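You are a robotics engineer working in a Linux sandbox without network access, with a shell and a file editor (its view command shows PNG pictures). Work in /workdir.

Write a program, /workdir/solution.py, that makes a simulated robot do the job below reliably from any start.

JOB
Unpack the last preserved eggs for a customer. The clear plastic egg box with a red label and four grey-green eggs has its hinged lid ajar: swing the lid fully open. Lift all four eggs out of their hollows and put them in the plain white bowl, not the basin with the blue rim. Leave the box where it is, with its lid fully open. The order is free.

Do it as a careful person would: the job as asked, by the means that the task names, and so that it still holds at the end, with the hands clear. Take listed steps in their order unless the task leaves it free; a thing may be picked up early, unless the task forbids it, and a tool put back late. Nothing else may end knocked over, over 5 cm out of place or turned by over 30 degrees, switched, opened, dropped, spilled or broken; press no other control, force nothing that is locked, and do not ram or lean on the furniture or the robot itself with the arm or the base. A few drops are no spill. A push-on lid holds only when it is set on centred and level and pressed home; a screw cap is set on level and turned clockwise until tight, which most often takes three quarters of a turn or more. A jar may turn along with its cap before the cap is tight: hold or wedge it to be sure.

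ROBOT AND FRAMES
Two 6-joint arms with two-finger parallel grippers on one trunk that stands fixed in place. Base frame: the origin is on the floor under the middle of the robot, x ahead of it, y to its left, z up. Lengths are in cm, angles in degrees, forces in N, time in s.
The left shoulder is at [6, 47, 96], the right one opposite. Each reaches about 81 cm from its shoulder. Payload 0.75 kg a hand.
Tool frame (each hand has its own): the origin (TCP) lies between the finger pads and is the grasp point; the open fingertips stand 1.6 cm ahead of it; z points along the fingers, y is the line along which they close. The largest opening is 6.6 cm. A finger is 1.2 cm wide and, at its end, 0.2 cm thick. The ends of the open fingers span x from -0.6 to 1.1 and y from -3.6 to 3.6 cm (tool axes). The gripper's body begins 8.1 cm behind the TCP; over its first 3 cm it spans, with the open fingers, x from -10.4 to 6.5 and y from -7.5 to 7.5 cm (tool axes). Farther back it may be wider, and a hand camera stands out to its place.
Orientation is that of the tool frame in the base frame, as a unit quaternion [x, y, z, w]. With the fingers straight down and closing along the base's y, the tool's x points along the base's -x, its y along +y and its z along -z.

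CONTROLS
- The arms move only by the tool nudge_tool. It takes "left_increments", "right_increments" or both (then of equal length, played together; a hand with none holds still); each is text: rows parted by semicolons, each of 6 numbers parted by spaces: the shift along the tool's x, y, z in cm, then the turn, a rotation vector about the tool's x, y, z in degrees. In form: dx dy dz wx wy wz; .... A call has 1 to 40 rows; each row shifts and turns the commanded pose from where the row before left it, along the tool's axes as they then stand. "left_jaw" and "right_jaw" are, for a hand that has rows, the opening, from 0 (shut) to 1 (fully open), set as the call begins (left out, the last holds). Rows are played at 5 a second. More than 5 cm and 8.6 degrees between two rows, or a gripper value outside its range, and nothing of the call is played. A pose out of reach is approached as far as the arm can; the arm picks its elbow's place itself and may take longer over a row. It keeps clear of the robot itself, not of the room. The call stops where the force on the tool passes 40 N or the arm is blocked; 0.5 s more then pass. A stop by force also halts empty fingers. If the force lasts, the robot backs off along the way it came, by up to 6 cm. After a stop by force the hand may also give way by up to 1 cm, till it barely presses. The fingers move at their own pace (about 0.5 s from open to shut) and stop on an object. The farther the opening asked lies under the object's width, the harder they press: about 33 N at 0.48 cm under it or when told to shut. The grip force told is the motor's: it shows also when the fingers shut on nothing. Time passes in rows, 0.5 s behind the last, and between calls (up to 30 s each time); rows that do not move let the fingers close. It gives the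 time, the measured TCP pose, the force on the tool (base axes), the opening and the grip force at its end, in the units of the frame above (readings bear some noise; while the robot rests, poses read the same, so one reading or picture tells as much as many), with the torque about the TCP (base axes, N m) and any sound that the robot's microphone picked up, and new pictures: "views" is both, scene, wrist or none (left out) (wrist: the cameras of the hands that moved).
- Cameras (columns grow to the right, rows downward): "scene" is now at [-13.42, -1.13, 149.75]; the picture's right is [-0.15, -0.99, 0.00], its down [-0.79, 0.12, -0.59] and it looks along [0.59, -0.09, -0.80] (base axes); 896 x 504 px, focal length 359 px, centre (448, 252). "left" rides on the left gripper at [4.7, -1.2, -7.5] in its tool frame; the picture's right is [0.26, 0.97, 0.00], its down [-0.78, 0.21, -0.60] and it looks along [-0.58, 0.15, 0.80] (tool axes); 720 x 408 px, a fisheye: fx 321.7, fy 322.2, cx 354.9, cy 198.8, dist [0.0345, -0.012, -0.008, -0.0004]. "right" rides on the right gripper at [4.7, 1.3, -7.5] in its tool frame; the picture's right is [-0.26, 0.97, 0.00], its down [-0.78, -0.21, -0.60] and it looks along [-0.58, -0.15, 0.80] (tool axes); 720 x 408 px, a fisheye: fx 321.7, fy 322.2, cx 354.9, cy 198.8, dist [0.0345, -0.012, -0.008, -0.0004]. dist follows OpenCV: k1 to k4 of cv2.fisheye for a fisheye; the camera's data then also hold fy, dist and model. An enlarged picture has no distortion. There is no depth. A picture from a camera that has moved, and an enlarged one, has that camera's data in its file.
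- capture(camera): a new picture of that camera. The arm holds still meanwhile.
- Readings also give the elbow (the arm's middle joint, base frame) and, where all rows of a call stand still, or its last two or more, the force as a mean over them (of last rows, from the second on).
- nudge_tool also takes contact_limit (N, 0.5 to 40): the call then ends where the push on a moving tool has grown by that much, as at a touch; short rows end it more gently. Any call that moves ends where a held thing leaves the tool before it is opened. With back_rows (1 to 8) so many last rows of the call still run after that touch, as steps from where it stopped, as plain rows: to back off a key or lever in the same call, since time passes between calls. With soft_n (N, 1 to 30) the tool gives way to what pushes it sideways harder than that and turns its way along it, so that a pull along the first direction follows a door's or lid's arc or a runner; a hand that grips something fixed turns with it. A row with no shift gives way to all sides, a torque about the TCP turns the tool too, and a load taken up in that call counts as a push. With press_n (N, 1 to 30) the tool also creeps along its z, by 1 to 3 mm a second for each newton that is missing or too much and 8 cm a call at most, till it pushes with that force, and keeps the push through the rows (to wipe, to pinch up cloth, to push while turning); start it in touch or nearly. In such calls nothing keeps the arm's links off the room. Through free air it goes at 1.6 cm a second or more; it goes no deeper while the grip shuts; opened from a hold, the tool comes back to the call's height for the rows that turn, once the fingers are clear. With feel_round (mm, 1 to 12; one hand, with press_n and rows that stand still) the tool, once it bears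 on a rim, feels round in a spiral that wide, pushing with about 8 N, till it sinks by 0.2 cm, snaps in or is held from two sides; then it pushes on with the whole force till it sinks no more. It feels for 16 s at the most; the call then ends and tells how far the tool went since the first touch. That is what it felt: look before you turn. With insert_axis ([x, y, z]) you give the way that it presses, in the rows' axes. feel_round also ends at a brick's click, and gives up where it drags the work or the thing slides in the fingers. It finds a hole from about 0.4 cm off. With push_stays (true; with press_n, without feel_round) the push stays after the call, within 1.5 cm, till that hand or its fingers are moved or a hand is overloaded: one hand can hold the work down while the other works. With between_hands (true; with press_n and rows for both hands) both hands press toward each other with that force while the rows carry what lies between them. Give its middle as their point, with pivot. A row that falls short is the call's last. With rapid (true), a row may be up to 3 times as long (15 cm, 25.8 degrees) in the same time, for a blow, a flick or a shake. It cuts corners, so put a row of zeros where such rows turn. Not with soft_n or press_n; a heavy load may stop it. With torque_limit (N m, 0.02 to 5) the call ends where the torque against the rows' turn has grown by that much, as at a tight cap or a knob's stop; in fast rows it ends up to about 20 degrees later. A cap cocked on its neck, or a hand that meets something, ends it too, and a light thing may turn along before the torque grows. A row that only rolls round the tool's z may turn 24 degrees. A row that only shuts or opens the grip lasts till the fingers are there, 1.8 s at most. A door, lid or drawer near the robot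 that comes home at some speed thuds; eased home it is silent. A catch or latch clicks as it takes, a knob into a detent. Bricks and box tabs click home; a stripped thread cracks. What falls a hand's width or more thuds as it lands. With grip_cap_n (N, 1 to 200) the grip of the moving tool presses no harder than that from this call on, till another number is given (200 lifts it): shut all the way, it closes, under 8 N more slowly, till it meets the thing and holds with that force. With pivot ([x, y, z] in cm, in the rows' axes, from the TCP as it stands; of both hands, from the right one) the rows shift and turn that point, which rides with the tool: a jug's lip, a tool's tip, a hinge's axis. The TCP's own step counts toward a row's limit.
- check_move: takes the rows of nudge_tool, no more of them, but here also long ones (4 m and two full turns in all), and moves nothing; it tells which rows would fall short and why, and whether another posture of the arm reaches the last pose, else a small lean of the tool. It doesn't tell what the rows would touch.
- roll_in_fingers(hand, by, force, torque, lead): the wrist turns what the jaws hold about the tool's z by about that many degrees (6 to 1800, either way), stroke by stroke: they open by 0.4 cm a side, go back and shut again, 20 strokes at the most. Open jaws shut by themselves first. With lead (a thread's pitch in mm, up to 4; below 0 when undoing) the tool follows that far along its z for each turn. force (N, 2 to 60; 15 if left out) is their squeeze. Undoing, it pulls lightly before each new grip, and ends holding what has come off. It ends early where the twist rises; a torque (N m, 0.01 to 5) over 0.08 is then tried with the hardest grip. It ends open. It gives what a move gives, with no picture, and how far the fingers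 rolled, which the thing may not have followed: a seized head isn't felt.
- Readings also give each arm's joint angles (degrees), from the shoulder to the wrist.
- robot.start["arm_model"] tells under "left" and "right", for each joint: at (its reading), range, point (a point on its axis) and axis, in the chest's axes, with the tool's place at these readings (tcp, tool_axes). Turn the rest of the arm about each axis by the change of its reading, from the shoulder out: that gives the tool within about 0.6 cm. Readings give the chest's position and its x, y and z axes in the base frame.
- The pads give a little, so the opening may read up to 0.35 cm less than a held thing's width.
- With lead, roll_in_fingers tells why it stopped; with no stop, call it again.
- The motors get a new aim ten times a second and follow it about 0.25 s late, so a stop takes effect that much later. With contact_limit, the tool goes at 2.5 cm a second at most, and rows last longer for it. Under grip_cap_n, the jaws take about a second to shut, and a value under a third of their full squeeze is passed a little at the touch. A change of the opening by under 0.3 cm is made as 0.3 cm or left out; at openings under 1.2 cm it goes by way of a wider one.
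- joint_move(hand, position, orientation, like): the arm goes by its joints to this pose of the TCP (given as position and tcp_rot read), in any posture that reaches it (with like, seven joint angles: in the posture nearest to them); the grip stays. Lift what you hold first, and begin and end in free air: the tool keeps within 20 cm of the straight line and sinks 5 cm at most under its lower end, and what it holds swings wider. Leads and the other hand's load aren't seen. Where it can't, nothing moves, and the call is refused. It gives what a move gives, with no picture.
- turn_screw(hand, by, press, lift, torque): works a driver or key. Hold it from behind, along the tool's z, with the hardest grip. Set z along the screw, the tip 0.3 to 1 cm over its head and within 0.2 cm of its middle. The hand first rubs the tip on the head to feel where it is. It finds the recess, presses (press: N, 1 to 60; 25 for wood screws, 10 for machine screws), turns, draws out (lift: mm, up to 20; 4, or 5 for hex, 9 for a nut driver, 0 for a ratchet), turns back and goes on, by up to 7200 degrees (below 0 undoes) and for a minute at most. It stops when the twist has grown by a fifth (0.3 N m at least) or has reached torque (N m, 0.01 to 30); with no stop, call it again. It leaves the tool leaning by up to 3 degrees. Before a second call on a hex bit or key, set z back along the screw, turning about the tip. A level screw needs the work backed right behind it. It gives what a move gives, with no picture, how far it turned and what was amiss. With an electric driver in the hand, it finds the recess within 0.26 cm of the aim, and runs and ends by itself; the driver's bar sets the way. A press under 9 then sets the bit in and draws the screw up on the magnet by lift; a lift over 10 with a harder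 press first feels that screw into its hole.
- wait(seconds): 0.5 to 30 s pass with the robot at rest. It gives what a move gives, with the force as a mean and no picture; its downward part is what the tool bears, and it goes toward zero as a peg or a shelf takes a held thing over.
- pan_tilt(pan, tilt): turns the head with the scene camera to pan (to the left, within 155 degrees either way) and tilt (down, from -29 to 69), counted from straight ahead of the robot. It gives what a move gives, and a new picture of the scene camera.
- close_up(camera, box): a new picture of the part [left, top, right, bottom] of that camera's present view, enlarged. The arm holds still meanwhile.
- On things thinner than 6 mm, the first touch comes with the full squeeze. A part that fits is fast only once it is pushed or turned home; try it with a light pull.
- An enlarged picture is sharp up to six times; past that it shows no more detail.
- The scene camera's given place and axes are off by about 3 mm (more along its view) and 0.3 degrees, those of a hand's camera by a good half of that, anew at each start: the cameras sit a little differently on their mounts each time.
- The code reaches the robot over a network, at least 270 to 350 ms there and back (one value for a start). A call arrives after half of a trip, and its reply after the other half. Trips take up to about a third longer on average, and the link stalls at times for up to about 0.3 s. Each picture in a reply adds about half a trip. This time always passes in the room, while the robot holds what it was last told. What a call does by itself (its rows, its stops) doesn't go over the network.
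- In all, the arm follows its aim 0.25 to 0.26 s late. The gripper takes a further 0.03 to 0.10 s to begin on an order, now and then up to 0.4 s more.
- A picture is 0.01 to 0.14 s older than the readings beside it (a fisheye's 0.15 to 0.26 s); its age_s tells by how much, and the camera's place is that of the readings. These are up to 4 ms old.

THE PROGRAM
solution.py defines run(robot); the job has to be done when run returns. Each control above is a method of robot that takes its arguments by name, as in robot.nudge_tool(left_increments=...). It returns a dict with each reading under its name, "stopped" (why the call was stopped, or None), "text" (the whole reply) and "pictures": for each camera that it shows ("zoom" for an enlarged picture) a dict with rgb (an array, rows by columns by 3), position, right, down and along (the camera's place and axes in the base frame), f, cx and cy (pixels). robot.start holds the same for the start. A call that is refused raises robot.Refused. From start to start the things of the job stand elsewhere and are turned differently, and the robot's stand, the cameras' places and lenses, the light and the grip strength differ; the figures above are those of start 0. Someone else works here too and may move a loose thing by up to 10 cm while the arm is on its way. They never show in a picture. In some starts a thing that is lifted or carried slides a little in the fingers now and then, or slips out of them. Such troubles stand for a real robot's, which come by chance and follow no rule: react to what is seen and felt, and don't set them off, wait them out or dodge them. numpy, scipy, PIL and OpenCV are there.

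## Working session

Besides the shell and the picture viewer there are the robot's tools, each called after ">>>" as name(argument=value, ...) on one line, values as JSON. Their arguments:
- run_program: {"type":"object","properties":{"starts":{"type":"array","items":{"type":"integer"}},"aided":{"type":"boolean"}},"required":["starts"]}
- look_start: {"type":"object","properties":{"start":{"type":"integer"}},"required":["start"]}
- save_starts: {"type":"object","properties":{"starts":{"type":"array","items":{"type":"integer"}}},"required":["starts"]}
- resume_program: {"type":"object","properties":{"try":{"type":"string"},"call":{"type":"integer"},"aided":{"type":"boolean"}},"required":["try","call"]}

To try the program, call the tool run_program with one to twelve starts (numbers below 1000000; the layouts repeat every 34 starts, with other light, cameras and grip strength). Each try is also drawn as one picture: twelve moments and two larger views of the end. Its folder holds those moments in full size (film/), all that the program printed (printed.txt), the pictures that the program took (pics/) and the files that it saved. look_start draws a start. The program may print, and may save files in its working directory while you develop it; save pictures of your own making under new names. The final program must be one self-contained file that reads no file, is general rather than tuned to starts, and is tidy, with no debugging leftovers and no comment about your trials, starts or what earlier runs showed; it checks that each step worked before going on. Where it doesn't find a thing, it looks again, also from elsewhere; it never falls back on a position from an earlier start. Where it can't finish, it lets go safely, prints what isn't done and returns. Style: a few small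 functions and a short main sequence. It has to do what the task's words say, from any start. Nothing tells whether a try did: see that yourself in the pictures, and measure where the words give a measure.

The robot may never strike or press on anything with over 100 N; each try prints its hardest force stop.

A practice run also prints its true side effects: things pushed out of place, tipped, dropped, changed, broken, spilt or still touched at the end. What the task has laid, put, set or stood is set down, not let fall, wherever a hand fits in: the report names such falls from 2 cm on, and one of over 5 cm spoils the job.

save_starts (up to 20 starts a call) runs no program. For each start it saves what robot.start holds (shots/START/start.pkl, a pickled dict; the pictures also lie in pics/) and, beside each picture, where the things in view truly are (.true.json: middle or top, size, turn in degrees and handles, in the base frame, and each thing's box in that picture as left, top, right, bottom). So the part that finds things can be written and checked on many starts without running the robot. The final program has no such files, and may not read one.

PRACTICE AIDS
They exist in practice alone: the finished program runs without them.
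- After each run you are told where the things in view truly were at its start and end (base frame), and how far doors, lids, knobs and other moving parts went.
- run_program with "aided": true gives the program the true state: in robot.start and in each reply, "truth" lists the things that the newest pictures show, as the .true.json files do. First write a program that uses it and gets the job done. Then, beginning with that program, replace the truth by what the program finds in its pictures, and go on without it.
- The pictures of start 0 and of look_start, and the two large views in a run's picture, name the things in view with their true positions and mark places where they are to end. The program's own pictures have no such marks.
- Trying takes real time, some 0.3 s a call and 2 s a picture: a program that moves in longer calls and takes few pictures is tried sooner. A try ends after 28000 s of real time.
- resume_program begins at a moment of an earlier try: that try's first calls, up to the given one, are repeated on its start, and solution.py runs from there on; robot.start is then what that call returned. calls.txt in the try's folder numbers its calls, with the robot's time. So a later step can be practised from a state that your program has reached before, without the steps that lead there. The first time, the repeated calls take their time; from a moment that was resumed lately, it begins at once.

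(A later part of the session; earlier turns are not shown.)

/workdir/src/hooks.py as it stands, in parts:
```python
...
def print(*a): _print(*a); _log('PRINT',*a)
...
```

```bash
cd /workdir && python pk.py runs/022_* | sed -E 's/ w4\.[0-9]+//g; s/lift\[.*//' | cut -c1-150; cat > ld.py <<'EOF'
import sys,re
import numpy as np
A=lambda s:np.array([float(x) for x in s.replace(',',' ').split()])
for d in sys.argv[1:]:
    L=open(d+'/log.txt').read().split('\n'); out=[]; p0=None
    for i,l in enumerate(L):
        m=re.match(r'\s+TRUTH lid \[\(([\d.]+), \[(.*?)\]',l)
        if m and p0 is None: p0=A(m.group(2))
        if l.startswith('LIDSTOP'):
            pos=A(re.findall(r'\[(.*?)\]',L[i+1])[0]); m=re.match(r'\s+TRUTH lid \[\(([\d.]+), \[(.*?)\]',L[i+2])
            out.append('%.0f:'%float(l.split()[1])+('%.0f/%+.1f'%(float(m.group(1)),(A(m.group(2))-p0)[0]) if m else '?')+'(%.1f,%.1f)'%tuple((pos-p0)[::2]))
    print(d[-4:],' '.join(out))
EOF
python ld.py runs/022_*
```

```text
== runs/022_start2040
41,6 l (.3 -.0 2.3)F4 (.3 -.1 1.9)F6 (.4 -.1 1.5)F8 (.3 -.1 1.5)F16 box[-.3 .3 .] seat[.3 . 1.7] 
41,7 l (.4 -.0 2.4)F5 (.3 .0 1.7)F5 (.3 -.1 1.4)F11 (.2 .0 1.4)F10 box[-.3 .4 .] seat[.2 -. 1.6] 
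40,7 l (.4 -.0 2.2)F6 (.3 .1 1.7)F5 (.3 -.0 1.4)F11 (.2 .0 1.5)F14 box[-.2 .6 .] seat[.2 . 1.5] 
40,8 l (.4 -.0 2.2)F5 (.3 -.0 1.7)F5 (.3 -.0 1.4)F6 (.3 -.1 1.4)F13 box[-.1 .5 .] seat[.2 -. 1.5] 
39,9 l (.3 -.0 2.4)F4 (.3 -.1 1.7)F6 (.3 -.1 1.7)F7 (.4 -.1 1.5)F12 box[-.3 .5 .] seat[.4 . 1.6] 
== runs/022_start2042
42,11 l (.2 -.2 2.4)F7 (.3 -.2 1.9)F6 (.3 -.2 1.3)F7 (.3 -.2 1.3)F6 box[. -.1 .] seat[.3 -.1 1.4] 
42,11 l (.1 -.3 2.4)F5 (.2 -.2 1.9)F5 (.4 -.2 1.3)F6 (.4 -.2 1.3)F7 box[. .6 .] seat[.3 -.2 1.4] 
42,12 l (.3 -.3 2.7)F6 (.2 -.2 1.9)F6 (.2 -.2 1.4)F7 (.4 -.3 1.2)F8 box[. .7 .] seat[.4 -.2 1.1] 
42,13 l (.2 -.4 2.7)F7 (.3 -.2 1.8)F6 (.3 -.2 1.3)F7 (.3 -.2 1.2)F8 box[.1 .2 .] seat[.3 -.1 1.2] 
41,14 l (.1 -.4 2.8)F7 (.1 -.2 1.6)F0 (.3 -.2 1.1)F4 box[.2 .3 .] seat[.2 -.2 1.3] 
== runs/022_start2046
46,2 l (.3 -.0 2.1)F5 (.2 .1 1.6)F6 (.3 .0 1.6)F10 (.2 .0 1.7)F6 box[.2 .5 .] seat[.2 -. 1.6] 
46,3 l (.2 -.1 1.4)F3 (.2 -.0 1.3)F1 (.2 -.0 1.3)F1 (.2 -.0 1.3)F1 box[. 1.1 .] seat[. -. 1.4] 
46,4 l (.3 -.1 1.9)F7 (.3 .0 1.6)F9 (.3 .0 1.6)F12 box[-.1 .3 .] seat[.3 -. 1.6] 
46,4 l (.0 -.1 2.6)F-2 (.2 -.1 1.9)F-2 (.5 -.1 1.5)F0 (.7 -.0 1.5)F6 box[.2 .5 .] seat[.7 -.1 1.5] 
46,5 l (.2 -.1 2.4)F2 (.2 -.1 1.9)F4 (.2 -.1 1.5)F3 (.3 -.1 1.4)F8 box[.1 .4 .] seat[.2 -. 1.5] 
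== runs/022_start2047
46,12 l (.2 -.0 2.4)F4 (.3 -.0 2.0)F7 (.4 -.0 1.3)F6 (.3 .0 1.0)F7 box[-.2 .1 .] seat[.2 .1 1.] 
45,12 l (.4 .0 2.3)F4 (.3 -.0 1.7)F5 (.3 .0 1.6)F5 (.4 .1 1.4)F6 box[. .1 .] seat[.3 . 1.4] 
45,13 l (.3 -.0 2.4)F5 (.3 .0 2.1)F5 (.4 -.0 1.3)F6 (.4 .0 1.0)F5 box[-.4 .5 .] seat[.4 . 1.] 
45,13 l (.3 -.0 2.5)F6 (.3 .0 1.9)F6 (.3 -.0 1.4)F6 (.3 .0 1.0)F6 box[-.2 .4 .] seat[.4 . 1.] 
44,14 l (.3 .0 2.6)F5 (.2 .1 1.9)F7 (.4 .0 1.1)F6 box[. .3 .] seat[.3 . 1.3] 
== runs/022_start7
46,11 l (.1 .1 2.4)F3 (.1 .1 2.2)F2 (.2 -.0 1.5)F2 (.1 .0 1.6)F0 (.4 .0 1.5)F5 box[.2 .7 .] seat[.3 .2 1.8] 
46,12 l (.1 -.2 2.8)F3 (.2 -.2 2.8)F5 (.3 .1 1.9)F6 (.4 .1 1.3)F6 (.3 .1 1.1)F5 box[-.1 .1 .] seat[.2 .1 1.3] 
46,13 l (.2 -.0 2.4)F6 (.3 -.0 2.0)F5 (.3 .0 1.4)F6 (.3 .1 1.0)F4 box[-.2 .2 .] seat[.2 .2 .9] 
46,13 l (.3 .1 2.7)F7 (.4 .1 1.9)F6 (.3 .1 1.4)F7 (.4 .1 .8)F5 box[-.2 . .] seat[.6 .1 .8] 
45,13 l (.3 -.0 2.8)F5 (.4 .1 2.0)F6 (.5 .1 1.4)F5 (.3 .1 .8)F5 box[-.1 .4 .] seat[.2 .1 .9] 
2040 11:24/+0.0(-12.5,3.1) 37:26/+0.0(-11.1,6.5) 66:51/+0.8(-6.8,10.0) 90:76/+0.8(-2.1,12.2) 122:100/+0.8(3.2,9.5) 155:119/+0.8(5.5,4.9) 178:149/+1.0(6.1,2.0) 192:161/+1.3(6.3,0.6) 146:162/+1.2(4.5,3.8) 78:162/+1.2(-4.1,13.9)
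2042 11:24/+0.0(-11.8,3.1) 37:28/+0.0(-10.5,6.5) 66:54/+0.7(-6.0,10.1) 90:80/+0.7(-1.5,12.0) 122:102/+0.7(3.6,9.7) 155:123/+0.7(6.2,5.0) 178:150/+0.9(6.9,2.2) 192:162/+1.2(7.0,0.6) 146:162/+1.0(5.0,4.0) 78:162/+1.0(-3.5,14.1)
2046 11:24/+0.0(-12.6,3.0) 37:31/+0.0(-11.2,6.1) 66:56/+0.8(-6.8,10.3) 90:78/+0.8(-2.1,12.0) 122:100/+0.8(3.0,9.4) 155:121/+0.8(5.6,5.0) 178:153/+1.0(6.2,2.0) 192:162/+1.4(6.3,0.8) 146:162/+1.1(4.3,3.5) 78:162/+1.1(-4.4,13.8)
2047 11:24/+0.0(-12.3,3.0) 37:39/+0.0(-10.8,6.2) 66:64/+0.3(-6.4,10.7) 90:84/+0.3(-1.7,11.8) 122:107/+0.3(3.5,9.4) 155:153/+0.3(6.0,4.8) 178:163/+0.3(6.6,2.0) 192:163/+0.5(6.8,1.2) 146:170/+0.1(4.8,3.6) 78:170/+0.1(-3.9,13.8)
art7 11:25/+0.0(-11.7,3.0) 37:41/+0.0(-10.1,6.2) 66:68/+0.0(-5.7,10.7) 90:90/+0.0(-1.0,11.9) 122:112/+0.0(4.0,9.5) 155:170/+0.0(6.6,4.9) 178:170/+0.0(7.1,1.8) 192:170/+0.1(7.3,0.5) 146:170/-0.1(5.5,3.6) 78:170/-0.1(-3.2,13.8)
```

```bash
cd /workdir; ls; cat build.sh; wc -l src/main.py; cat src/main.py
```

```text
a.png
boxset.py
build.sh
bx.py
dev.py
dr.py
e1.py
e2.py
e3.py
e4.py
fs.py
kin.py
lays.py
ld.py
lg.sh
lib0.py
lib1.py
lidfit.py
lids.py
log.txt
m.py
mont.py
picks.py
pics
pk.py
pm.py
pnp0.py
runs
shots
sm.py
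solution.py
src
st.py
start0
t1.py
t10.py
t2.py
t3.py
t4.py
t5.py
t6.py
t7.py
t8.py
t9.py
t_egg.py
t_tip.py
tab.py
truecam.py
v
vis.py
cat src/main.py src/hooks.py > solution.py
671 src/main.py
"""Swing the egg box's lid fully open and lay its four eggs in the white bowl.

Things are found by fitting simple models of them to the pictures, and are looked for anew before
each step. Lengths are in cm and angles in degrees, in the base frame. A pose is a place and a
matrix of axes.
"""
from collections import namedtuple
from contextlib import suppress
from types import SimpleNamespace

import cv2
import numpy as np
from scipy.spatial.transform import Rotation

X, Y, Z = np.eye(3)
RING = np.exp(2j * np.pi * np.arange(48) / 48)
CIRCLE = np.outer(RING.real, X) + np.outer(RING.imag, Y)

# The measures of the things.
COUNTER = 85.0
EGG_COUNT, EGG_RADIUS, EGG_LEVEL = 4, 2.25, COUNTER + 2.4
BOWL_RADIUS, BOWL_RIM = 9.45, COUNTER + 8.5
BOX_DEPTH, BOX_HALF_LENGTH, BOX_RIM = 12.85, 14.53, COUNTER + 2.8
LID_HOLLOW, LABEL_NEAR, LABEL_FAR, LABEL_HALF_LENGTH = 2.75, 1.15, 6.75, 12.65
LID_SWUNG, LID_OPEN = 155, 167

# The measures of the robot. HAND_SHAPE is the outside of an open hand, in its tool frame.
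SHOULDER = {"left": np.array([6, 47, 96]), "right": np.array([6, -47, 96])}
WRIST_BEHIND_TCP, WRIST_REACH, FINGER_ENDS, FULL_OPENING = 20.0, 57.5, 1.7, 6.6
HAND_SHAPE = np.array([(x, side * y, z) for xs, y, z in (
    ((-0.6, 1.1), 3.4, 1.6), ((-1, 2.7), 4.3, -2), ((-1.5, 4), 5.5, -5),
    ((-10.4, 0, 6.5), 7.5, -8.1)) for x in xs for side in (-1, 0, 1)])

# How the hands work. LID_PATH is the fingertip's way round the hinge: swing, distance, lean.
DOWN = np.diag([-1.0, 1.0, -1.0])
PARK = {"left": np.array([26, 45, 114]), "right": np.array([27, -43, 112])}
HOLLOW_OPENING, GRIP_FORCE, CARRY_LEVEL = 4.7, 11, COUNTER + 14
LID_PATH = np.array([(10.5, 10.4, 60), (37, 10.8, 60), (66, 10.9, 50), (90, 10.5, 40),
                     (122, 9.4, 32), (155, 8.3, 30), (178, 7.9, 29), (192, 8.0, 28)])
MOST_STEPS, MOST_SETBACKS_IN_A_ROW = 36, 6

Box = namedtuple("Box", "x y yaw lid")  # the hinge's middle, the box's turn, the lid's angle


class Setback(Exception):
    """A step did not work; the program backs off, looks again and tries anew."""


def need(condition, problem):
    if not condition:
        raise Setback(problem)


def unit(vectors):
    return vectors / np.linalg.norm(vectors, axis=-1, keepdims=True)


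def turn(axis, degrees):
    return Rotation.from_rotvec(unit(axis) * degrees, degrees=True).as_matrix()


def ramp(value, low, high):
    """0 at low, 1 at high, and 0 where the value is unknown."""
    return np.nan_to_num(np.clip((value - low) / (high - low), 0, 1))


# Finding things in pictures

def prepare(pic):
    """Add the picture's log colours and a map of its thin bright lines, in a border of NaN."""
    colours = np.log(cv2.GaussianBlur(pic["rgb"].astype(np.float32), (0, 0), 1.1) + 8)
    lines = np.tanh(cv2.morphologyEx(colours[..., 1], cv2.MORPH_TOPHAT, np.ones((9, 9))) / 0.25)
    layers = np.dstack([colours, lines + cv2.GaussianBlur(lines, (0, 0), 3)])
    return dict(pic, layers=np.pad(layers, [(1, 1), (1, 1), (0, 0)], constant_values=np.nan))


def project(pic, points):
    """The columns and rows at which points show in a picture."""
    sight = points - np.asarray(pic["position"])
    x, y, z = (sight @ np.asarray(pic[axis]) for axis in ("right", "down", "along"))
    scale = 1 / np.maximum(z, 1e-6)
    if pic.get("model") == "fisheye":
        side = np.hypot(x, y) + 1e-9
        angle = np.arctan2(side, z)
        scale = angle * np.polyval([*pic["dist"][::-1], 1], angle ** 2) / side
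    return pic["cx"] + pic["f"] * x * scale, pic["cy"] + pic.get("fy", pic["f"]) * y * scale


def sample(pic, points):
    """Log red, green and blue and the line strength that the picture shows at points."""
    columns, rows = project(pic, points)
    height, width, _ = pic["layers"].shape
    values = pic["layers"][np.clip(rows + 1, 0, height - 1).astype(int),
                           np.clip(columns + 1, 0, width - 1).astype(int)]
    return np.moveaxis(values, -1, 0)


def search(score, middle, reach, first=3000, keep=60):
    """The parameters within reach of the middle that score best, and their score."""
    rng = np.random.default_rng(0)
    middle, reach = np.array(middle, float), np.array(reach, float)
    tries = rng.uniform(-1, 1, (first, len(middle)))
    parts = np.array_split(tries, first // 1000)
    marks = np.concatenate([score(middle + reach * part) for part in parts])
    for _ in range(50):
        best = np.argsort(-marks)[:keep]
        base, one, other = tries[rng.choice(best, (3, keep))]
        new = np.clip(base + 0.7 * (one - other), -1, 1)
        tries, marks = np.r_[tries[best], new], np.r_[marks[best], score(middle + reach * new)]
    return middle + reach * tries[marks.argmax()], marks.max()


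def egg_outlines(pic, eggs):
    """Offsets from centre to outline, for rows of an egg's centre and its stretch to an oval."""
    sight = eggs[:, :3] - pic["position"]
    across = unit(np.cross(pic["down"], sight))
    upward = np.cross(unit(sight), across)
    stretch = eggs[:, 3:4] + 1j * eggs[:, 4:5]
    oval = (RING * (1 + abs(stretch)) + stretch * RING.conj()) * EGG_RADIUS
    oval /= np.sqrt(np.maximum(1 - EGG_RADIUS ** 2 / (sight ** 2).sum(1, keepdims=True), 0.1))
    return oval.real[..., None] * across[:, None] + oval.imag[..., None] * upward[:, None]


def egg_score(pic, eggs):
    """How well grey-green ovals stand out from what lies round them."""
    far = np.linalg.norm(eggs[:, :3] - pic["position"], axis=1).mean()
    gap = max(0.03, 1.3 * far / pic["f"] / EGG_RADIUS)
    scales = np.array([0.3, 0.65, 1 - 3 * gap, 1 - gap, 1 + gap, 1.12 + gap])[:, None, None, None]
    red, green, blue, _ = sample(pic, eggs[:, None, :3] + scales * egg_outlines(pic, eggs))
    tint, cast = green - red, abs(blue - green + 0.06)
    eggy = ramp(tint, -0.02, 0.07) * ramp(tint, 0.45, 0.33) * ramp(cast, 0.22, 0.13)
    greener, brighter = np.diff(-tint[2:5], axis=0), abs(np.diff(green[2:5], axis=0))
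    step = 3 * (greener[1] - 0.5 * abs(greener[0])).clip(0)
    step = np.nan_to_num(step + (brighter[1] - brighter[0]).clip(0) * (1 - 0.7 * eggy[5]))
    edge = step / (step + 0.3) * ramp(tint[2], -0.3, -0.1)
    marks = (edge + 0.2 * eggy[1] * (1 - eggy[5])).mean(1) * np.sqrt(eggy[:2].mean((0, 2)))
    stretch = np.hypot(eggs[:, 3], eggs[:, 4])
    return marks - 3 * np.maximum(stretch - 0.1, 0) - 2 * (stretch - 0.04) ** 2


def find_egg(pic, guess, slack, others=()):
    """The centre of an egg within slack of the guess that is none of the others, and its score."""
    def score(eggs):
        sight = unit(eggs[:, :3] - pic["position"])
        apart = [np.linalg.norm(np.cross(sight, egg - pic["position"]), axis=1) for egg in others]
        return egg_score(pic, eggs) - sum(distance < 2.6 for distance in apart)
    egg, mark = search(score, [*guess, 0, 0], [*(np.ones(3) * slack), 0.1, 0.1])
    return egg[:3], mark


def find_eggs(pic, middle, reach, least):
    """All eggs within reach of the middle that score at least so much."""
    eggs = []
    while len(eggs) < EGG_COUNT:
        egg, mark = find_egg(pic, middle, reach, eggs)
        if mark < least:
            break
        eggs.append(egg)
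    return eggs


def resting_level(radius):
    """The height over the rim of an egg's centre, when it lies this far from the bowl's middle."""
    return -5.35 + 1.3 * np.maximum(radius - 1.95, 0)


def find_laid_eggs(pic, bowl):
    """The eggs in the bowl, told by their tint against its white; places from the rim's middle."""
    def tint(points):
        red, green, _, _ = sample(pic, points)
        return green - red

    flat = (np.arange(0.3, 6.5, 0.3)[:, None, None] * CIRCLE).reshape(-1, 3)
    spots = flat + np.outer(resting_level(np.linalg.norm(flat, axis=1)), Z)
    outlines = egg_outlines(pic, np.c_[bowl + spots, 0 * spots[:, :2]])
    points = bowl + spots[:, None] + np.multiply.outer([0.3, 0.6, 0.85, 1.25], outlines)
    eggy = ramp(tint(points) - np.nanmedian(tint(bowl - 1.5 * Z + 7.5 * CIRCLE)), 0.04, 0.1)
    fit = eggy[:3].mean((0, 2)) ** 4 * (0.5 + (eggy[2] * (1 - eggy[3])).mean(1))
    sights, unexplained, laid = unit(points[1:3] - pic["position"]), eggy[1:3], []
    while len(laid) < EGG_COUNT:
        marks = fit * unexplained.mean((0, 2))
        if marks.max() < 0.2:
            break
        laid.append(spots[marks.argmax()])
        aside = np.linalg.norm(np.cross(sights, bowl + laid[-1] - pic["position"]), axis=-1)
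        unexplained = unexplained * (aside > 1.1 * EGG_RADIUS)
    return laid


def bowl_score(pic, centres):
    """How well a white disc of the bowl's size, with no pale or blue rim round it, shows."""
    gap = max(0.1, 1.5 * np.linalg.norm(centres.mean(0) - pic["position"]) / pic["f"])
    radii = BOWL_RADIUS + np.array([-3, -1.2, -gap, gap, 1.2])
    red, green, blue, _ = sample(pic, centres[:, None] + radii[:, None, None, None] * CIRCLE)
    white = ramp(abs(green - red) + abs(blue - green), 0.45, 0.27) * ramp(blue, 4.0, 4.6)
    edge = ramp(blue[2] - blue[3], 0, 0.6) + 0.5 * ramp(blue[1] - blue[4], 0.1, 0.5)
    plain = 1 - ramp(blue[4] - red[4], 0.1, 0.3)
    return (white[1] * (edge + 0.3 * white[0]) * plain).mean(1) / 1.8


def find_bowl(pic, guess, slack):
    """The middle of the bowl's rim within slack of the guess, and its score."""
    return search(lambda centres: bowl_score(pic, centres), guess, slack, first=8000)


def box_points(boxes, swing, out, along, hollow=0):
    """Points of boxes: so far out from the hinge and along it, swung up from the base's rim."""
    swing, heading = np.radians(swing), np.exp(1j * np.radians(boxes[:, 2:3]))
    ahead = hollow * np.sin(swing) - out * np.cos(swing)
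    flat = boxes[:, :1] + 1j * boxes[:, 1:2] + (ahead + 1j * along) * heading
    up = BOX_RIM + out * np.sin(swing) + hollow * np.cos(swing)
    return np.stack(np.broadcast_arrays(flat.real, flat.imag, up), -1)


def box_point(box, swing, out, along):
    return box_points(np.array([box]), swing, out, along)[0, 0]


def frame(near, far, half_length):
    """Points round a rectangle that lies along the hinge: how far out and how far along."""
    ends, sides = np.linspace(near + 0.8, far - 0.8, 8), np.linspace(-0.9, 0.9, 12) * half_length
    return (np.r_[ends, ends, np.repeat([near, far], 12)],
            np.r_[np.repeat([-half_length, half_length], 8), sides, sides])


def box_score(pic, boxes):
    """How well the white rims of base and lid, the red label and its yellow logo show."""
    def rim(swing):
        points = box_points(boxes, swing, *frame(0.1, BOX_DEPTH, BOX_HALF_LENGTH))
        return ramp(sample(pic, points)[3], 0, 2).mean(1)

    def on_lid(out, along):
        return sample(pic, box_points(boxes, boxes[:, 3:], out, along, LID_HOLLOW))

    def redness(margin):
        edge = frame(LABEL_NEAR - margin, LABEL_FAR + margin, LABEL_HALF_LENGTH + margin)
        red, green, _, _ = on_lid(*edge)
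        return 2 * red - green

    label = sum(ramp(redness(-gap) - redness(gap), 0.2, 1.2).mean(1) for gap in (0.15, 0.8)) / 2
    spot = 1.7 * RING[::4]
    red, green, blue, _ = on_lid((LABEL_NEAR + LABEL_FAR) / 2 + spot.real, spot.imag)
    logo = (ramp(green - blue, 0.1, 0.5) * ramp(red - green, -0.15, -0.05)).mean(1)
    return 0.35 * rim(0) + 0.2 * rim(boxes[:, 3:]) + 0.3 * label + 0.15 * logo


def find_box(pic, guess, slack):
    """The box within slack of the guess, and its score."""
    box, mark = search(lambda boxes: box_score(pic, boxes), guess, slack, first=40000, keep=150)
    return Box(*box), mark


# Moving the hands

def overreach(hand, place, axes):
    """By how much a pose lies beyond the arm's easy reach."""
    wrist = place - WRIST_BEHIND_TCP * axes[..., 2]
    return np.linalg.norm(wrist - SHOULDER[hand], axis=-1) - WRIST_REACH


def leaning(hand, place, heading=0):
    """The most upright axes with this heading in which the hand reaches the place."""
    for lean in range(0, 46, 2):
        axes = turn(np.cross(place - SHOULDER[hand], Z), lean) @ turn(Z, heading) @ DOWN
        if overreach(hand, place, axes) < 0:
            return axes
    raise Setback(f"{place.round()} is out of the {hand} hand's reach")


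def twist_between(start, end):
    return Rotation.from_matrix(start[1].T @ end[1]).as_rotvec(degrees=True)


def poses_between(hand, start, end, step):
    """Poses a step apart that lead straight to the end, drawn in where the arm would stretch."""
    way, twist = end[0] - start[0], twist_between(start, end)
    count = int(max(np.linalg.norm(way) / step, np.linalg.norm(twist) / min(7, 3 * step))) + 1
    for share in np.arange(1, count + 1) / count:
        place = start[0] + share * way
        axes = start[1] @ Rotation.from_rotvec(share * twist, degrees=True).as_matrix()
        inward = unit((SHOULDER[hand] - place) * (X + Y))
        yield place + max(overreach(hand, place, axes) - 0.8, 0) * inward, axes


def row_between(start, end):
    """The row for nudge_tool that leads from one pose to the next."""
    row = np.r_[start[1].T @ (end[0] - start[0]), twist_between(start, end)]
    return " ".join(f"{value:.4f}" for value in row)


class Bot:
    """The robot, its newest readings, where its hands were sent and where they hold an egg."""

    def __init__(self, robot):
        self.robot, self.now = robot, robot.start
        self.aim = {hand: self.pose(hand) for hand in PARK}
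        self.seat = {hand: np.array([0.3, 0, 0.8]) for hand in PARK}

    def pose(self, hand):
        axes = Rotation.from_quat(self.now[f"{hand}_tcp_rot"]).as_matrix()
        return np.array(self.now[f"{hand}_position"]), axes

    def in_tool(self, hand, point):
        place, axes = self.pose(hand)
        return axes.T @ (point - place)

    def holds(self, hand):
        return self.now[f"{hand}_width"] > 3.5 and self.now[f"{hand}_grasp_force"] > 3

    def held_egg(self, hand):
        """The centre of the egg that the hand should be holding."""
        need(self.holds(hand), f"the egg has slipped from the {hand} hand")
        place, axes = self.pose(hand)
        return place + axes @ self.seat[hand]

    def raised(self, hand):
        """The hand's pose, brought up to the carrying level if it is lower."""
        place, axes = self.aim[hand]
        return np.r_[place[:2], max(place[2], CARRY_LEVEL)], axes

    def move(self, hand, *poses, step=3.0, rest=1, opening=None, **options):
        """Move through the poses, rest for some rows, and check that the hand has arrived."""
        way = [self.aim[hand]]
        for pose in poses:
            way += poses_between(hand, way[-1], pose, step)
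        way += [way[-1]] * rest
< truncated lines 380-383 >
...t in range(0, len(rows), 40):
            part = rows[first:first + 40]
            self.now = self.robot.nudge_tool(**{f"{hand}_increments": "; ".join(part)}, **options)
            self.aim[hand] = way[first + len(part)]
            if self.now["stopped"] or np.linalg.norm(self.in_tool(hand, self.aim[hand][0])) > 3.5:
                self.aim = {each: self.pose(each) for each in PARK}
                raise Setback(self.now["stopped"] or f"the {hand} hand has not arrived")

    def shift(self, hand, by, **options):
        place, axes = self.aim[hand]
        self.move(hand, (place + by, axes), **options)

    def park(self, hand):
        if np.linalg.norm(self.aim[hand][0] - PARK[hand]) > 3:
            self.move(hand, (PARK[hand], DOWN))

    def picture(self, camera):
        return prepare(self.robot.capture(camera=camera)["pictures"][camera])

    def close_up(self, scene, place, half_width):
        """An enlarged scene picture of what lies round the place."""
        pixels = half_width * scene["f"] / np.linalg.norm(place - scene["position"])
        half = pixels * np.array([1, 0.56])
        middle = np.clip(project(scene, place), half, scene["rgb"].shape[1::-1] - half)
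        box = [int(edge) for edge in (*(middle - half), *(middle + half))]
        return prepare(self.robot.close_up(camera="scene", box=box)["pictures"]["zoom"])


# Looking

def look_for(bot, find, name):
    """Turn the head this way and that until find(scene) gives a thing."""
    for pan, tilt in ((0, 47), (15, 42), (-20, 52)):
        thing = find(prepare(bot.robot.pan_tilt(pan=pan, tilt=tilt)["pictures"]["scene"]))
        if thing is not None:
            return thing
    raise Setback(f"the {name} is not to be seen")


def locate_bowl(bot):
    """The middle of the bowl's rim."""
    def find(scene):
        bowl, mark = find_bowl(scene, [48, -12, BOWL_RIM], [24, 42, 0])
        return bowl if mark > 0.65 else None
    return look_for(bot, find, "bowl")


def locate_box(bot):
    """The box, and the eggs that lie in it."""
    def find(scene):
        fits = [find_box(scene, [50, 15, 0, lid], [18, 25, 25, 45]) for lid in (45, 135)]
        box, _ = max(fits, key=lambda fit: fit[1])
        near = bot.close_up(scene, box_point(box, 0, 0, 0), 28)
        box, mark = find_box(near, box._replace(lid=90), [1.5, 1.5, 3, 90])
        middle = np.r_[box_point(box, 0, BOX_DEPTH / 2, 0)[:2], EGG_LEVEL]
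        return (box, find_eggs(near, middle, [8, 16, 0], 0.6)) if mark > 0.5 else None
    return look_for(bot, find, "egg box")


def sight_egg(bot, hand, guess, slack):
    """Where the hand's camera sees the egg: in the base frame and in the tool's."""
    egg, mark = find_egg(bot.picture(hand), guess, slack)
    within = np.all(abs(egg - guess) + 0.1 < slack)
    need(mark > 0.3 and within, f"the {hand} hand does not see the egg where it was")
    return egg, bot.in_tool(hand, egg)


def check_seat(bot, hand, pic):
    """Check that the hand still has the egg, and note where it sits in the fingers now."""
    egg, mark = find_egg(pic, bot.held_egg(hand), 1.5)
    if mark > 0.3:
        bot.seat[hand] = bot.in_tool(hand, egg)


def sight_bowl(bot, bowl, slack, near):
    """The bowl in a picture from the right hand (None if not near its place), and the picture."""
    pic = bot.picture("right")
    seen, mark = find_bowl(pic, bowl, [slack, slack, 2])
    return seen if mark > 0.12 and np.linalg.norm(seen - bowl) < near else None, pic


def look_into_bowl(bot, bowl):
    """Bring the right hand's camera over the bowl; gives the bowl as seen, and the picture."""
    for slack in (12, 5, 5):
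        place = bowl + [-6, 0, 10]
        bot.move("right", bot.raised("right"), (place, leaning("right", place)), step=2)
        seen, pic = sight_bowl(bot, bowl, slack, near=4.5)
        if seen is not None:
            return seen, pic
        bot.park("right")
        bowl = locate_bowl(bot)
    raise Setback("the right hand does not see the bowl")


def eggs_in_bowl(bot, bowl):
    """The eggs in the bowl, as places from the middle of its rim."""
    bowl, pic = look_into_bowl(bot, bowl)
    laid = find_laid_eggs(pic, bowl)
    bot.park("right")
    return laid


def stray_egg(bot, bowl):
    """An egg that lies on the counter, sought from the head and then from beside the bowl."""
    def outside_bowl(pic):
        for egg in find_eggs(pic, [48, -5, EGG_LEVEL], [24, 48, 0], 0.55):
            sight = egg - pic["position"]
            at_rim = egg + sight * (BOWL_RIM - egg[2]) / sight[2]
            if np.linalg.norm(at_rim - bowl) > BOWL_RADIUS - 0.5:
                yield egg

    scene = bot.picture("scene")
    for guess in outside_bowl(scene):
        egg, mark = find_egg(bot.close_up(scene, guess, 14), guess, [1.5, 1.5, 0])
        if mark > 0.55:
            return egg
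    for side in (12, -12):
        bot.move("right", (bowl + [2, side, 14], leaning("right", bowl)), opening=FULL_OPENING)
        eggs = list(outside_bowl(bot.picture("right")))
        bot.park("right")
        if eggs:
            return eggs[0]
    raise Setback("an egg is missing")


# The steps of the job

def open_lid(bot, box):
    """Reach under the lid over the empty hollows with shut fingers and swing it over."""
    def pose(swing, out, lean, back=0):
        axes = turn(Z, box.yaw) @ turn(Y, -lean) @ DOWN
        way_in = turn(Z, box.yaw) @ turn(Y, swing - LID_PATH[0, 0]) @ X
        return box_point(box, swing, out, 6) - 1.6 * axes[:, 2] - back * way_in, axes

    swing = max(box.lid - 13, 0.45 * box.lid)
    entry = [swing] + [np.interp(swing, LID_PATH[:, 0], LID_PATH[:, i]) for i in (1, 2)]
    place, axes = pose(*entry, back=7)
    bot.move("left", (place - 8 * axes[:, 2] + 2 * Z, axes), (place, axes), opening=0)
    scene = bot.picture("scene")
    _, elsewhere = find_box(scene, box, [12, 12, 20, 0])
    need(find_box(scene, box, [1, 1, 2, 5])[1] > elsewhere - 0.05, "the box has been moved")
    bot.move("left", pose(*entry), step=1.2)
    bot.move("left", *(pose(*stop) for stop in LID_PATH if stop[0] > swing + 5), step=1.2)
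    bot.move("left", pose(146, 7.2, 30), pose(78, 14.3, 20))


def next_egg(eggs, box):
    """The egg with the fewest others beside it in the fingers' way, and of these the rightmost."""
    def beside(egg):
        offsets = abs((np.array(eggs) - egg) @ turn(Z, box.yaw))
        return np.sum((offsets[:, 0] < 3) & (offsets[:, 1] < 7))
    return min(eggs, key=lambda egg: (beside(egg), egg[1]))


def choose_grasp(egg, box, bowl):
    """A hand and its axes: closing level along the box, as upright as reach and room allow."""
    angles = np.mgrid[-90:91:15, -36:37:3, -30:31:3].reshape(3, -1).T
    axes = Rotation.from_euler("ZYX", angles + [box.yaw, 0, 0], degrees=True).as_matrix() @ DOWN
    x, y, z = np.moveaxis(egg + (HAND_SHAPE - Z) @ axes.transpose(0, 2, 1), -1, 0)
    wall = BOWL_RADIUS - np.clip(BOWL_RIM - z - 1.5, 0, 9) / 1.3
    from_bowl = np.maximum(np.hypot(x - bowl[0], y - bowl[1]) - wall, z - BOWL_RIM)
    cramped = -np.minimum(from_bowl - 0.6, z - COUNTER - 0.5).min(1).clip(max=0)
    awkward = 2 * abs(angles[:, 0]) + np.hypot(angles[:, 1], 2.5 * angles[:, 2]) + 200 * cramped
    costs = {hand: awkward + 1000 * (overreach(hand, egg + 3 * Z, axes) > 0) for hand in PARK}
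    hand = min(PARK, key=lambda hand: costs[hand].min() - 5 * (hand == "right"))
    need(costs[hand].min() < 500, "no hand can get at the egg")
    return hand, axes[costs[hand].argmin()]


def steer(bot, hand, egg, slack, depth, opening, side=0):
    """Lead the fingers round the egg by the hand's camera; gives its place in the tool frame.

    With side, they come in so far off centre, and one finger slides down the egg's flank.
    """
    seat = np.array([0.3, np.clip(bot.seat[hand][1], -0.3, 0.3), depth])
    egg, seen = sight_egg(bot, hand, egg, slack)
    for back in (4, 2.2, 1.6, 1, 0.3, 0):
        miss = seen - seat - [0, side * min(back / 2.2, 1), back]
        if back < 1:
            if seen[2] < depth + 0.2 or bot.now[f"{hand}_contact_force"][2] > 14:
                break
            miss[2] = min(miss[2], 0.8)
        bot.shift(hand, bot.pose(hand)[1] @ miss, step=0.3 + back / 4, opening=opening)
        egg, seen = sight_egg(bot, hand, egg, 1.5)
    return seen


def grip(bot, hand, seen):
    """Shut the fingers gently on the egg that lies between them."""
    need(seen[2] < FINGER_ENDS + 0.4 and abs(seen[0]) < 1.3, "the fingers are not round the egg")
    bot.move(hand, rest=5, opening=0, grip_cap_n=GRIP_FORCE)
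    need(bot.holds(hand), f"the {hand} hand missed the egg")
    bot.seat[hand] = seen


def pick(bot, egg, box, bowl):
    """Take an egg and lift it."""
    hand, axes = choose_grasp(egg, box, bowl)
    ahead, aside, _ = (egg - box_point(box, 0, BOX_DEPTH / 2, 0)) @ turn(Z, box.yaw)
    in_hollow = abs(ahead) < 4.5 and abs(aside) < 12.5
    depth, opening = (1.0, HOLLOW_OPENING) if in_hollow else (0.6, FULL_OPENING)
    approach = [(egg - axes @ [-1, 0, back], axes) for back in (15, 8.5)]
    bot.move(hand, *approach, opening=FULL_OPENING)
    wall = np.sign(aside) * (in_hollow and abs(aside) > 8)  # keep off the rim at the box's ends
    seen = steer(bot, hand, egg, (3.5, 3.5, 2), depth, opening, side=0.55 * wall)
    if wall and seen[2] > FINGER_ENDS:
        bot.shift(hand, 7 * Z, step=1)
        seen = steer(bot, hand, egg, (3.5, 3.5, 2), depth, opening, side=0.9 * wall)
    grip(bot, hand, seen)
    if in_hollow and box.lid < LID_OPEN:
        # The lid leans on something behind the box: draw the box a little, so that it drops.
        draw = np.clip(0.25 * (LID_OPEN - box.lid), 0.6, 2)
        bot.shift(hand, -draw * turn(Z, box.yaw) @ X, step=0.3)
    bot.shift(hand, 7 * Z, step=1)
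    check_seat(bot, hand, bot.picture(hand))


def hand_over(bot, box):
    """Pass the egg from the left hand to the right."""
    giving, taking = turn(X, -55) @ turn(Z, -90) @ DOWN, turn(X, 55) @ DOWN
    meeting = np.array([min(box.x - 5, 50), 2, CARRY_LEVEL])
    bot.move("left", bot.raised("left"), (meeting - giving @ bot.seat["left"], giving), step=2)
    approach = [(bot.held_egg("left") - back * taking[:, 2], taking) for back in (15, 9)]
    bot.move("right", *approach, opening=FULL_OPENING)
    grip(bot, "right", steer(bot, "right", bot.held_egg("left"), 5, 0.5, FULL_OPENING))
    bot.move("left", rest=2, opening=FULL_OPENING)
    bot.shift("left", -10 * giving[:, 2], step=1.5)
    check_seat(bot, "right", bot.picture("right"))
    bot.park("left")


def free_spot(laid):
    """The lowest place, from the middle of the rim, where one more egg can rest in the bowl."""
    spots = np.outer(np.arange(1.5, 4.6, 0.25), RING).ravel()
    level = resting_level(abs(spots))
    for x, y, z in laid:
        overlap = 25 - abs(spots - complex(x, y)) ** 2
        level = np.where(overlap > 0, np.maximum(level, z + np.sqrt(abs(overlap))), level)
    best = np.argmin(level + 0.02 * abs(spots.imag) + 0.01 * spots.real)
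    return np.array([spots[best].real, spots[best].imag, level[best]])


def set_down(bot, hand, place):
    """Lower the held egg to the place, or till something bears it, let go and lift the hand."""
    for _ in range(8):
        way = place - bot.held_egg(hand)
        borne = way[2] > -3 and bot.now[f"{hand}_contact_force"][2] > 10
        if way[2] > -0.6 or borne:
            break
        way[2] = min(way[2] + 3, max(way[2] + 0.3, -1))
        bot.shift(hand, way, step=max(0.25, -way[2] / 6))
    bot.move(hand, rest=3, opening=bot.now[f"{hand}_width"] + 1.2)
    bot.shift(hand, 11 * Z, step=1.5)


def lay_in_bowl(bot, bowl, laid):
    """Set the right hand's egg down in the bowl, beside those that lie there; gives the bowl."""
    bowl, _ = look_into_bowl(bot, bowl)
    spot = free_spot(laid)
    heading = (np.degrees(np.arctan2(spot[1], spot[0])) + 90) % 180 - 90
    axes = leaning("right", bowl + spot + 3 * Z, heading)
    bot.move("right", (bowl + [*spot[:2], 5] - axes @ bot.seat["right"], axes), step=2)
    bowl, pic = sight_bowl(bot, bowl, slack=2.5, near=2.2)
    need(bowl is not None, "the bowl is not under the hand")
    check_seat(bot, "right", pic)
    set_down(bot, "right", bowl + spot)
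    return bowl


def back_off(bot):
    """Draw both hands away from what they were at."""
    for hand in PARK:
        place, axes = bot.aim[hand]
        if place[2] < CARRY_LEVEL + 5:
            with suppress(Setback, bot.robot.Refused):
                if not bot.holds(hand):
                    bot.shift(hand, -7 * axes[:, 2], step=1.5)
                bot.move(hand, bot.raised(hand), step=1.5)


def let_go(bot, known):
    """Lay down an egg that is still held, in a hollow or beside the bowl, and park the hands."""
    for hand in PARK:
        with suppress(Setback, bot.robot.Refused):
            if bot.holds(hand):
                x, y, _ = box_point(known.box, 0, 3.5, 5.4)
                place = np.array([x, y if hand == "left" else known.bowl[1] - 22, EGG_LEVEL])
                axes = leaning(hand, place + 3 * Z, known.box.yaw)
                bot.move(hand, (place + 15 * Z, axes), step=2)
                set_down(bot, hand, place)
            bot.park(hand)


# The main sequence

def survey(bot, known):
    """Look at bowl and box with the hands out of the way; gives the eggs left in the box."""
    for hand in PARK:
        bot.park(hand)
    known.bowl = locate_bowl(bot)
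    known.box, eggs = locate_box(bot)
    if known.box.lid > LID_SWUNG and len(eggs) + len(known.laid) != EGG_COUNT:
        known.laid = eggs_in_bowl(bot, known.bowl)
    return eggs


def next_step(bot, known):
    """Do the step that is due; gives False when none is left."""
    if bot.holds("left"):
        hand_over(bot, known.box)
    elif bot.holds("right"):
        known.bowl = lay_in_bowl(bot, known.bowl, known.laid)
        known.laid = eggs_in_bowl(bot, known.bowl)
    else:
        eggs = survey(bot, known)
        if known.box.lid <= LID_SWUNG:
            open_lid(bot, known.box)
        elif eggs:
            pick(bot, next_egg(eggs, known.box), known.box, known.bowl)
        elif len(known.laid) < EGG_COUNT:
            pick(bot, stray_egg(bot, known.bowl), known.box, known.bowl)
        else:
            return False
    return True


def run(robot):
    bot, known, setbacks = Bot(robot), SimpleNamespace(box=None, bowl=None, laid=[]), 0
    for _ in range(MOST_STEPS):
        try:
            if setbacks == MOST_SETBACKS_IN_A_ROW or not next_step(bot, known):
                break
            setbacks = 0
        except (Setback, robot.Refused) as problem:
            print(f"Setback: {problem}")
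            setbacks += 1
            back_off(bot)
    let_go(bot, known)
    if len(known.laid) < EGG_COUNT:
        print(f"Not done: only {len(known.laid)} of the {EGG_COUNT} eggs are in the bowl.")
    if known.box is None or known.box.lid < LID_OPEN:
        print("Not done: the lid is not fully open.")
```

```bash
cd /workdir; sed -n 295,330p src/main.py; cat src/hooks.py; cat bx.py; cat lg.sh; ls runs | tail -5
```

```text
        self.robot, self.now = robot, robot.start
        self.aim = {hand: self.pose(hand) for hand in PARK}
        self.seat = {hand: np.array([0.3, 0, 0.8]) for hand in PARK}

    def pose(self, hand):
        axes = Rotation.from_quat(self.now[f"{hand}_tcp_rot"]).as_matrix()
        return np.array(self.now[f"{hand}_position"]), axes

    def in_tool(self, hand, point):
        place, axes = self.pose(hand)
        return axes.T @ (point - place)

    def holds(self, hand):
        return self.now[f"{hand}_width"] > 3.5 and self.now[f"{hand}_grasp_force"] > 3

    def held_egg(self, hand):
        """The centre of the egg that the hand should be holding."""
        need(self.holds(hand), f"the egg has slipped from the {hand} hand")
        place, axes = self.pose(hand)
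        return place + axes @ self.seat[hand]

    def raised(self, hand):
        """The hand's pose, brought up to the carrying level if it is lower."""
        place, axes = self.aim[hand]
        return np.r_[place[:2], max(place[2], CARRY_LEVEL)], axes

    def move(self, hand, *poses, step=3.0, rest=1, opening=None, **options):
        """Move through the poses, rest for some rows, and check that the hand has arrived."""
        way = [self.aim[hand]]
        for pose in poses:
            way += poses_between(hand, way[-1], pose, step)
        way += [way[-1]] * rest
        rows = [row_between(*leg) for leg in zip(way, way[1:])]
        if opening is not None:
            options[f"{hand}_jaw"] = min(opening / FULL_OPENING, 1)
        for first in range(0, len(rows), 40):


# ---- development logging ----
import time as _t, pickle as _pk
np.set_printoptions(precision=2,suppress=True,linewidth=200)
_F=[]; _T=[]; _REC=[]
def _log(*a):
    if not _F: _F.append(open('log.txt','w'))
    _F[0].write(' '.join(str(x) for x in a)+'\n'); _F[0].flush()
_print=print
def print(*a): _print(*a); _log('PRINT',*a)
def _truth(r):
    T=r.get('truth')
    if not T: return
    g=lambda n:[t for t in T if t['name']==n]
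    _log('      TRUTH lid',[(t['now'],t['pivot']) for t in g('large egg box lid')],'box',[(t['centre'],t['yaw'],t['tilt']) for t in g('large egg box')],'bowl',[(t['centre'],t['tilt']) for t in g('noodle bowl')],'eggs',[t['centre'] for t in g('large preserved egg')])
class _Spy:
    def __init__(s,r): s.r=r; s.start=r.start; s.Refused=r.Refused; s.n=0; s.lift=False
    def __getattr__(s,k):
        f=getattr(s.r,k)
        def call(**kw):
            s.n+=1; r=f(**kw)
            for p in r.get('pictures',{}).values(): p['n']=s.n
            if k in('pan_tilt',) or (k=='capture' and kw['camera']=='scene') : _truth(r)
            if k=='nudge_tool':
                h='left' if 'left_increments' in kw else 'right'; s.lift=r[h+'_grasp_force']>3 and r[h+'_position'][2]<96
                _log('  #%d %.0fs'%(s.n,r['time_s']),h[0],np.array(r[h+'_position']),'F',np.round(r[h+'_contact_force']).astype(int),'w',r[h+'_width'],r[h+'_grasp_force'],(r['stopped'] or '')[:90],r.get('sound','') or '')
            if k=='capture' and kw['camera']!='scene' and (TRUTH_ALL or r['pictures'] and s.lift): _truth(r)
            return r
        return call
TRUTH_ALL=False
def _tile(p,u,v,s,size=200):
    cu,cv_=u.mean(),v.mean(); r=1.4*max(np.ptp(u),np.ptp(v))/2; k=size/2/r
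    M=np.array([[k,0,size/2-k*(cu-.5)],[0,k,size/2-k*(cv_-.5)]])
    im=cv2.warpAffine(cv2.LUT(np.ascontiguousarray(p['rgb']),(255*(np.arange(256)/255)**.7).astype(np.uint8)),M,(size,size),flags=cv2.INTER_LINEAR)
    for a,b in zip(u,v): cv2.circle(im,(int((size/2+k*(a-cu))*8),int((size/2+k*(b-cv_))*8)),6,(255,255,0),-1,cv2.LINE_AA,3)
    cv2.putText(im,s,(2,12),0,.42,(0,255,255)); _T.append(im)
_search=search
def search(score,middle,reach,**kw):
    x,m=_search(score,middle,reach,**kw); search.last=x; return x,m
def _wrap(name,show=None):
    f=globals()[name]
    def g(*a,**kw):
        if not show: _log(name,*[x for x in a if isinstance(x,(str,np.ndarray,Box))])
        r=f(*a,**kw)
        if show: show(a,r)
        elif r is not None and name!='eggs_in_bowl': _log('  ->',name,np.array(r) if name in('eggs_in_bowl',) else r)
        return r
    globals()[name]=g
def _egg(a,r):
    e=search.last; p=a[0]; _REC.append(('egg',p.get('n'),a[1:],r))
    _tile(p,*project(p,e[:3]+egg_outlines(p,e[None])[0]),'#%s %.2f'%(p.get('n'),r[1])); _log('    egg #%s'%p.get('n'),r[0],'%.2f'%r[1])
def _bowl(a,r):
    p=a[0]; _REC.append(('bowl',p.get('n'),a[1:],r))
    _tile(p,*project(p,r[0]+BOWL_RADIUS*np.stack([RING.real,RING.imag,0*RING.real],1)),'#%s %.2f'%(p.get('n'),r[1])); _log('    bowl #%s'%p.get('n'),r[0],'%.2f'%r[1])
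def _box(a,r):
    p=a[0]; b=r[0]; P=[box_point(b,sw,o,l) for sw in(0,b.lid) for o,l in [(o,l) for o in np.linspace(0,12.9,5) for l in(-14.5,14.5)]+[(12.9,l) for l in np.linspace(-12,12,7)]]
    _tile(p,*project(p,np.array(P)),'#%s %.2f'%(p.get('n'),r[1])); _log('    box #%s'%p.get('n'),np.array(b),'%.2f'%r[1])
_wrap('find_egg',_egg); _wrap('find_bowl',_bowl); _wrap('find_box',_box)
_wrap('sight_egg',lambda a,r:_log('      in tool',r[1]))
def _laid(a,r):
    p=a[0]; P=[a[1]+BOWL_RADIUS*CIRCLE]+[a[1]+e+egg_outlines(p,np.r_[a[1]+e,0,0][None])[0] for e in r]
    _tile(p,*project(p,np.concatenate(P)),'#%s n=%d'%(p.get('n'),len(r))); _log('    laid #%s'%p.get('n'),np.array(r).round(1).tolist())
_wrap('find_laid_eggs',_laid)
_wrap('free_spot',lambda a,r:_log('    spot',r))
_wrap('check_seat',lambda a,r:_log('      seat',a[1],a[0].seat[a[1]]))
_wrap('choose_grasp',lambda a,r:_log('    grasp',r[0],'z',r[1][:,2],'x',r[1][:,0]))
for _n in ('open_lid','pick','hand_over','lay_in_bowl','eggs_in_bowl','stray_egg','back_off'): _wrap(_n)
_run=run
def run(robot):
    try: _run(_Spy(robot))
    finally:
        while len(_T)%8: _T.append(_T[0]*0)
        for k in range(0,len(_T),64):
            cv2.imwrite('dbg%d.jpg'%(k//64),np.vstack([np.hstack(_T[i:i+8]) for i in range(k,min(k+64,len(_T)),8)])[...,::-1])
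import sys,re
import numpy as np
A=lambda s:np.array([float(x) for x in s.replace(',',' ').split()])
# box drift by the close-up fits, per step
for d in sys.argv[1:]:
    L=open(d+'/log.txt').read().split('\n'); out=[]; b0=None
    for i,l in enumerate(L):
        m=re.match(r'    box #(\d+) \[(.*?)\] (\S+)',l)
        if m and L[i+1].startswith('    egg #'+m.group(1)):
            b=A(m.group(2)); b0=b if b0 is None else b0
            if b is not b0: out.append('%+.1f,%+.1f'%tuple((b-b0)[:2])+('@%.0f'%b[3] if b[3]<167.5 else ''))
    print(d[-4:],' '.join(out).replace('0.','.'))
sed -E 's/ +/ /g; s/np.float64//g; s/the force on the tool changed by as much as was asked.*/TOUCH/; s/Box\(.*//; s/\[ /[/g' "$1" | cut -c1-230
022_start2040
022_start2042
022_start2046
022_start2047
022_start7
```

```bash
cd /workdir; bash build.sh; python -c "import ast;ast.parse(open('solution.py').read())"; cp src/main.py src/main_v4.py
```

```text
(no output)
```

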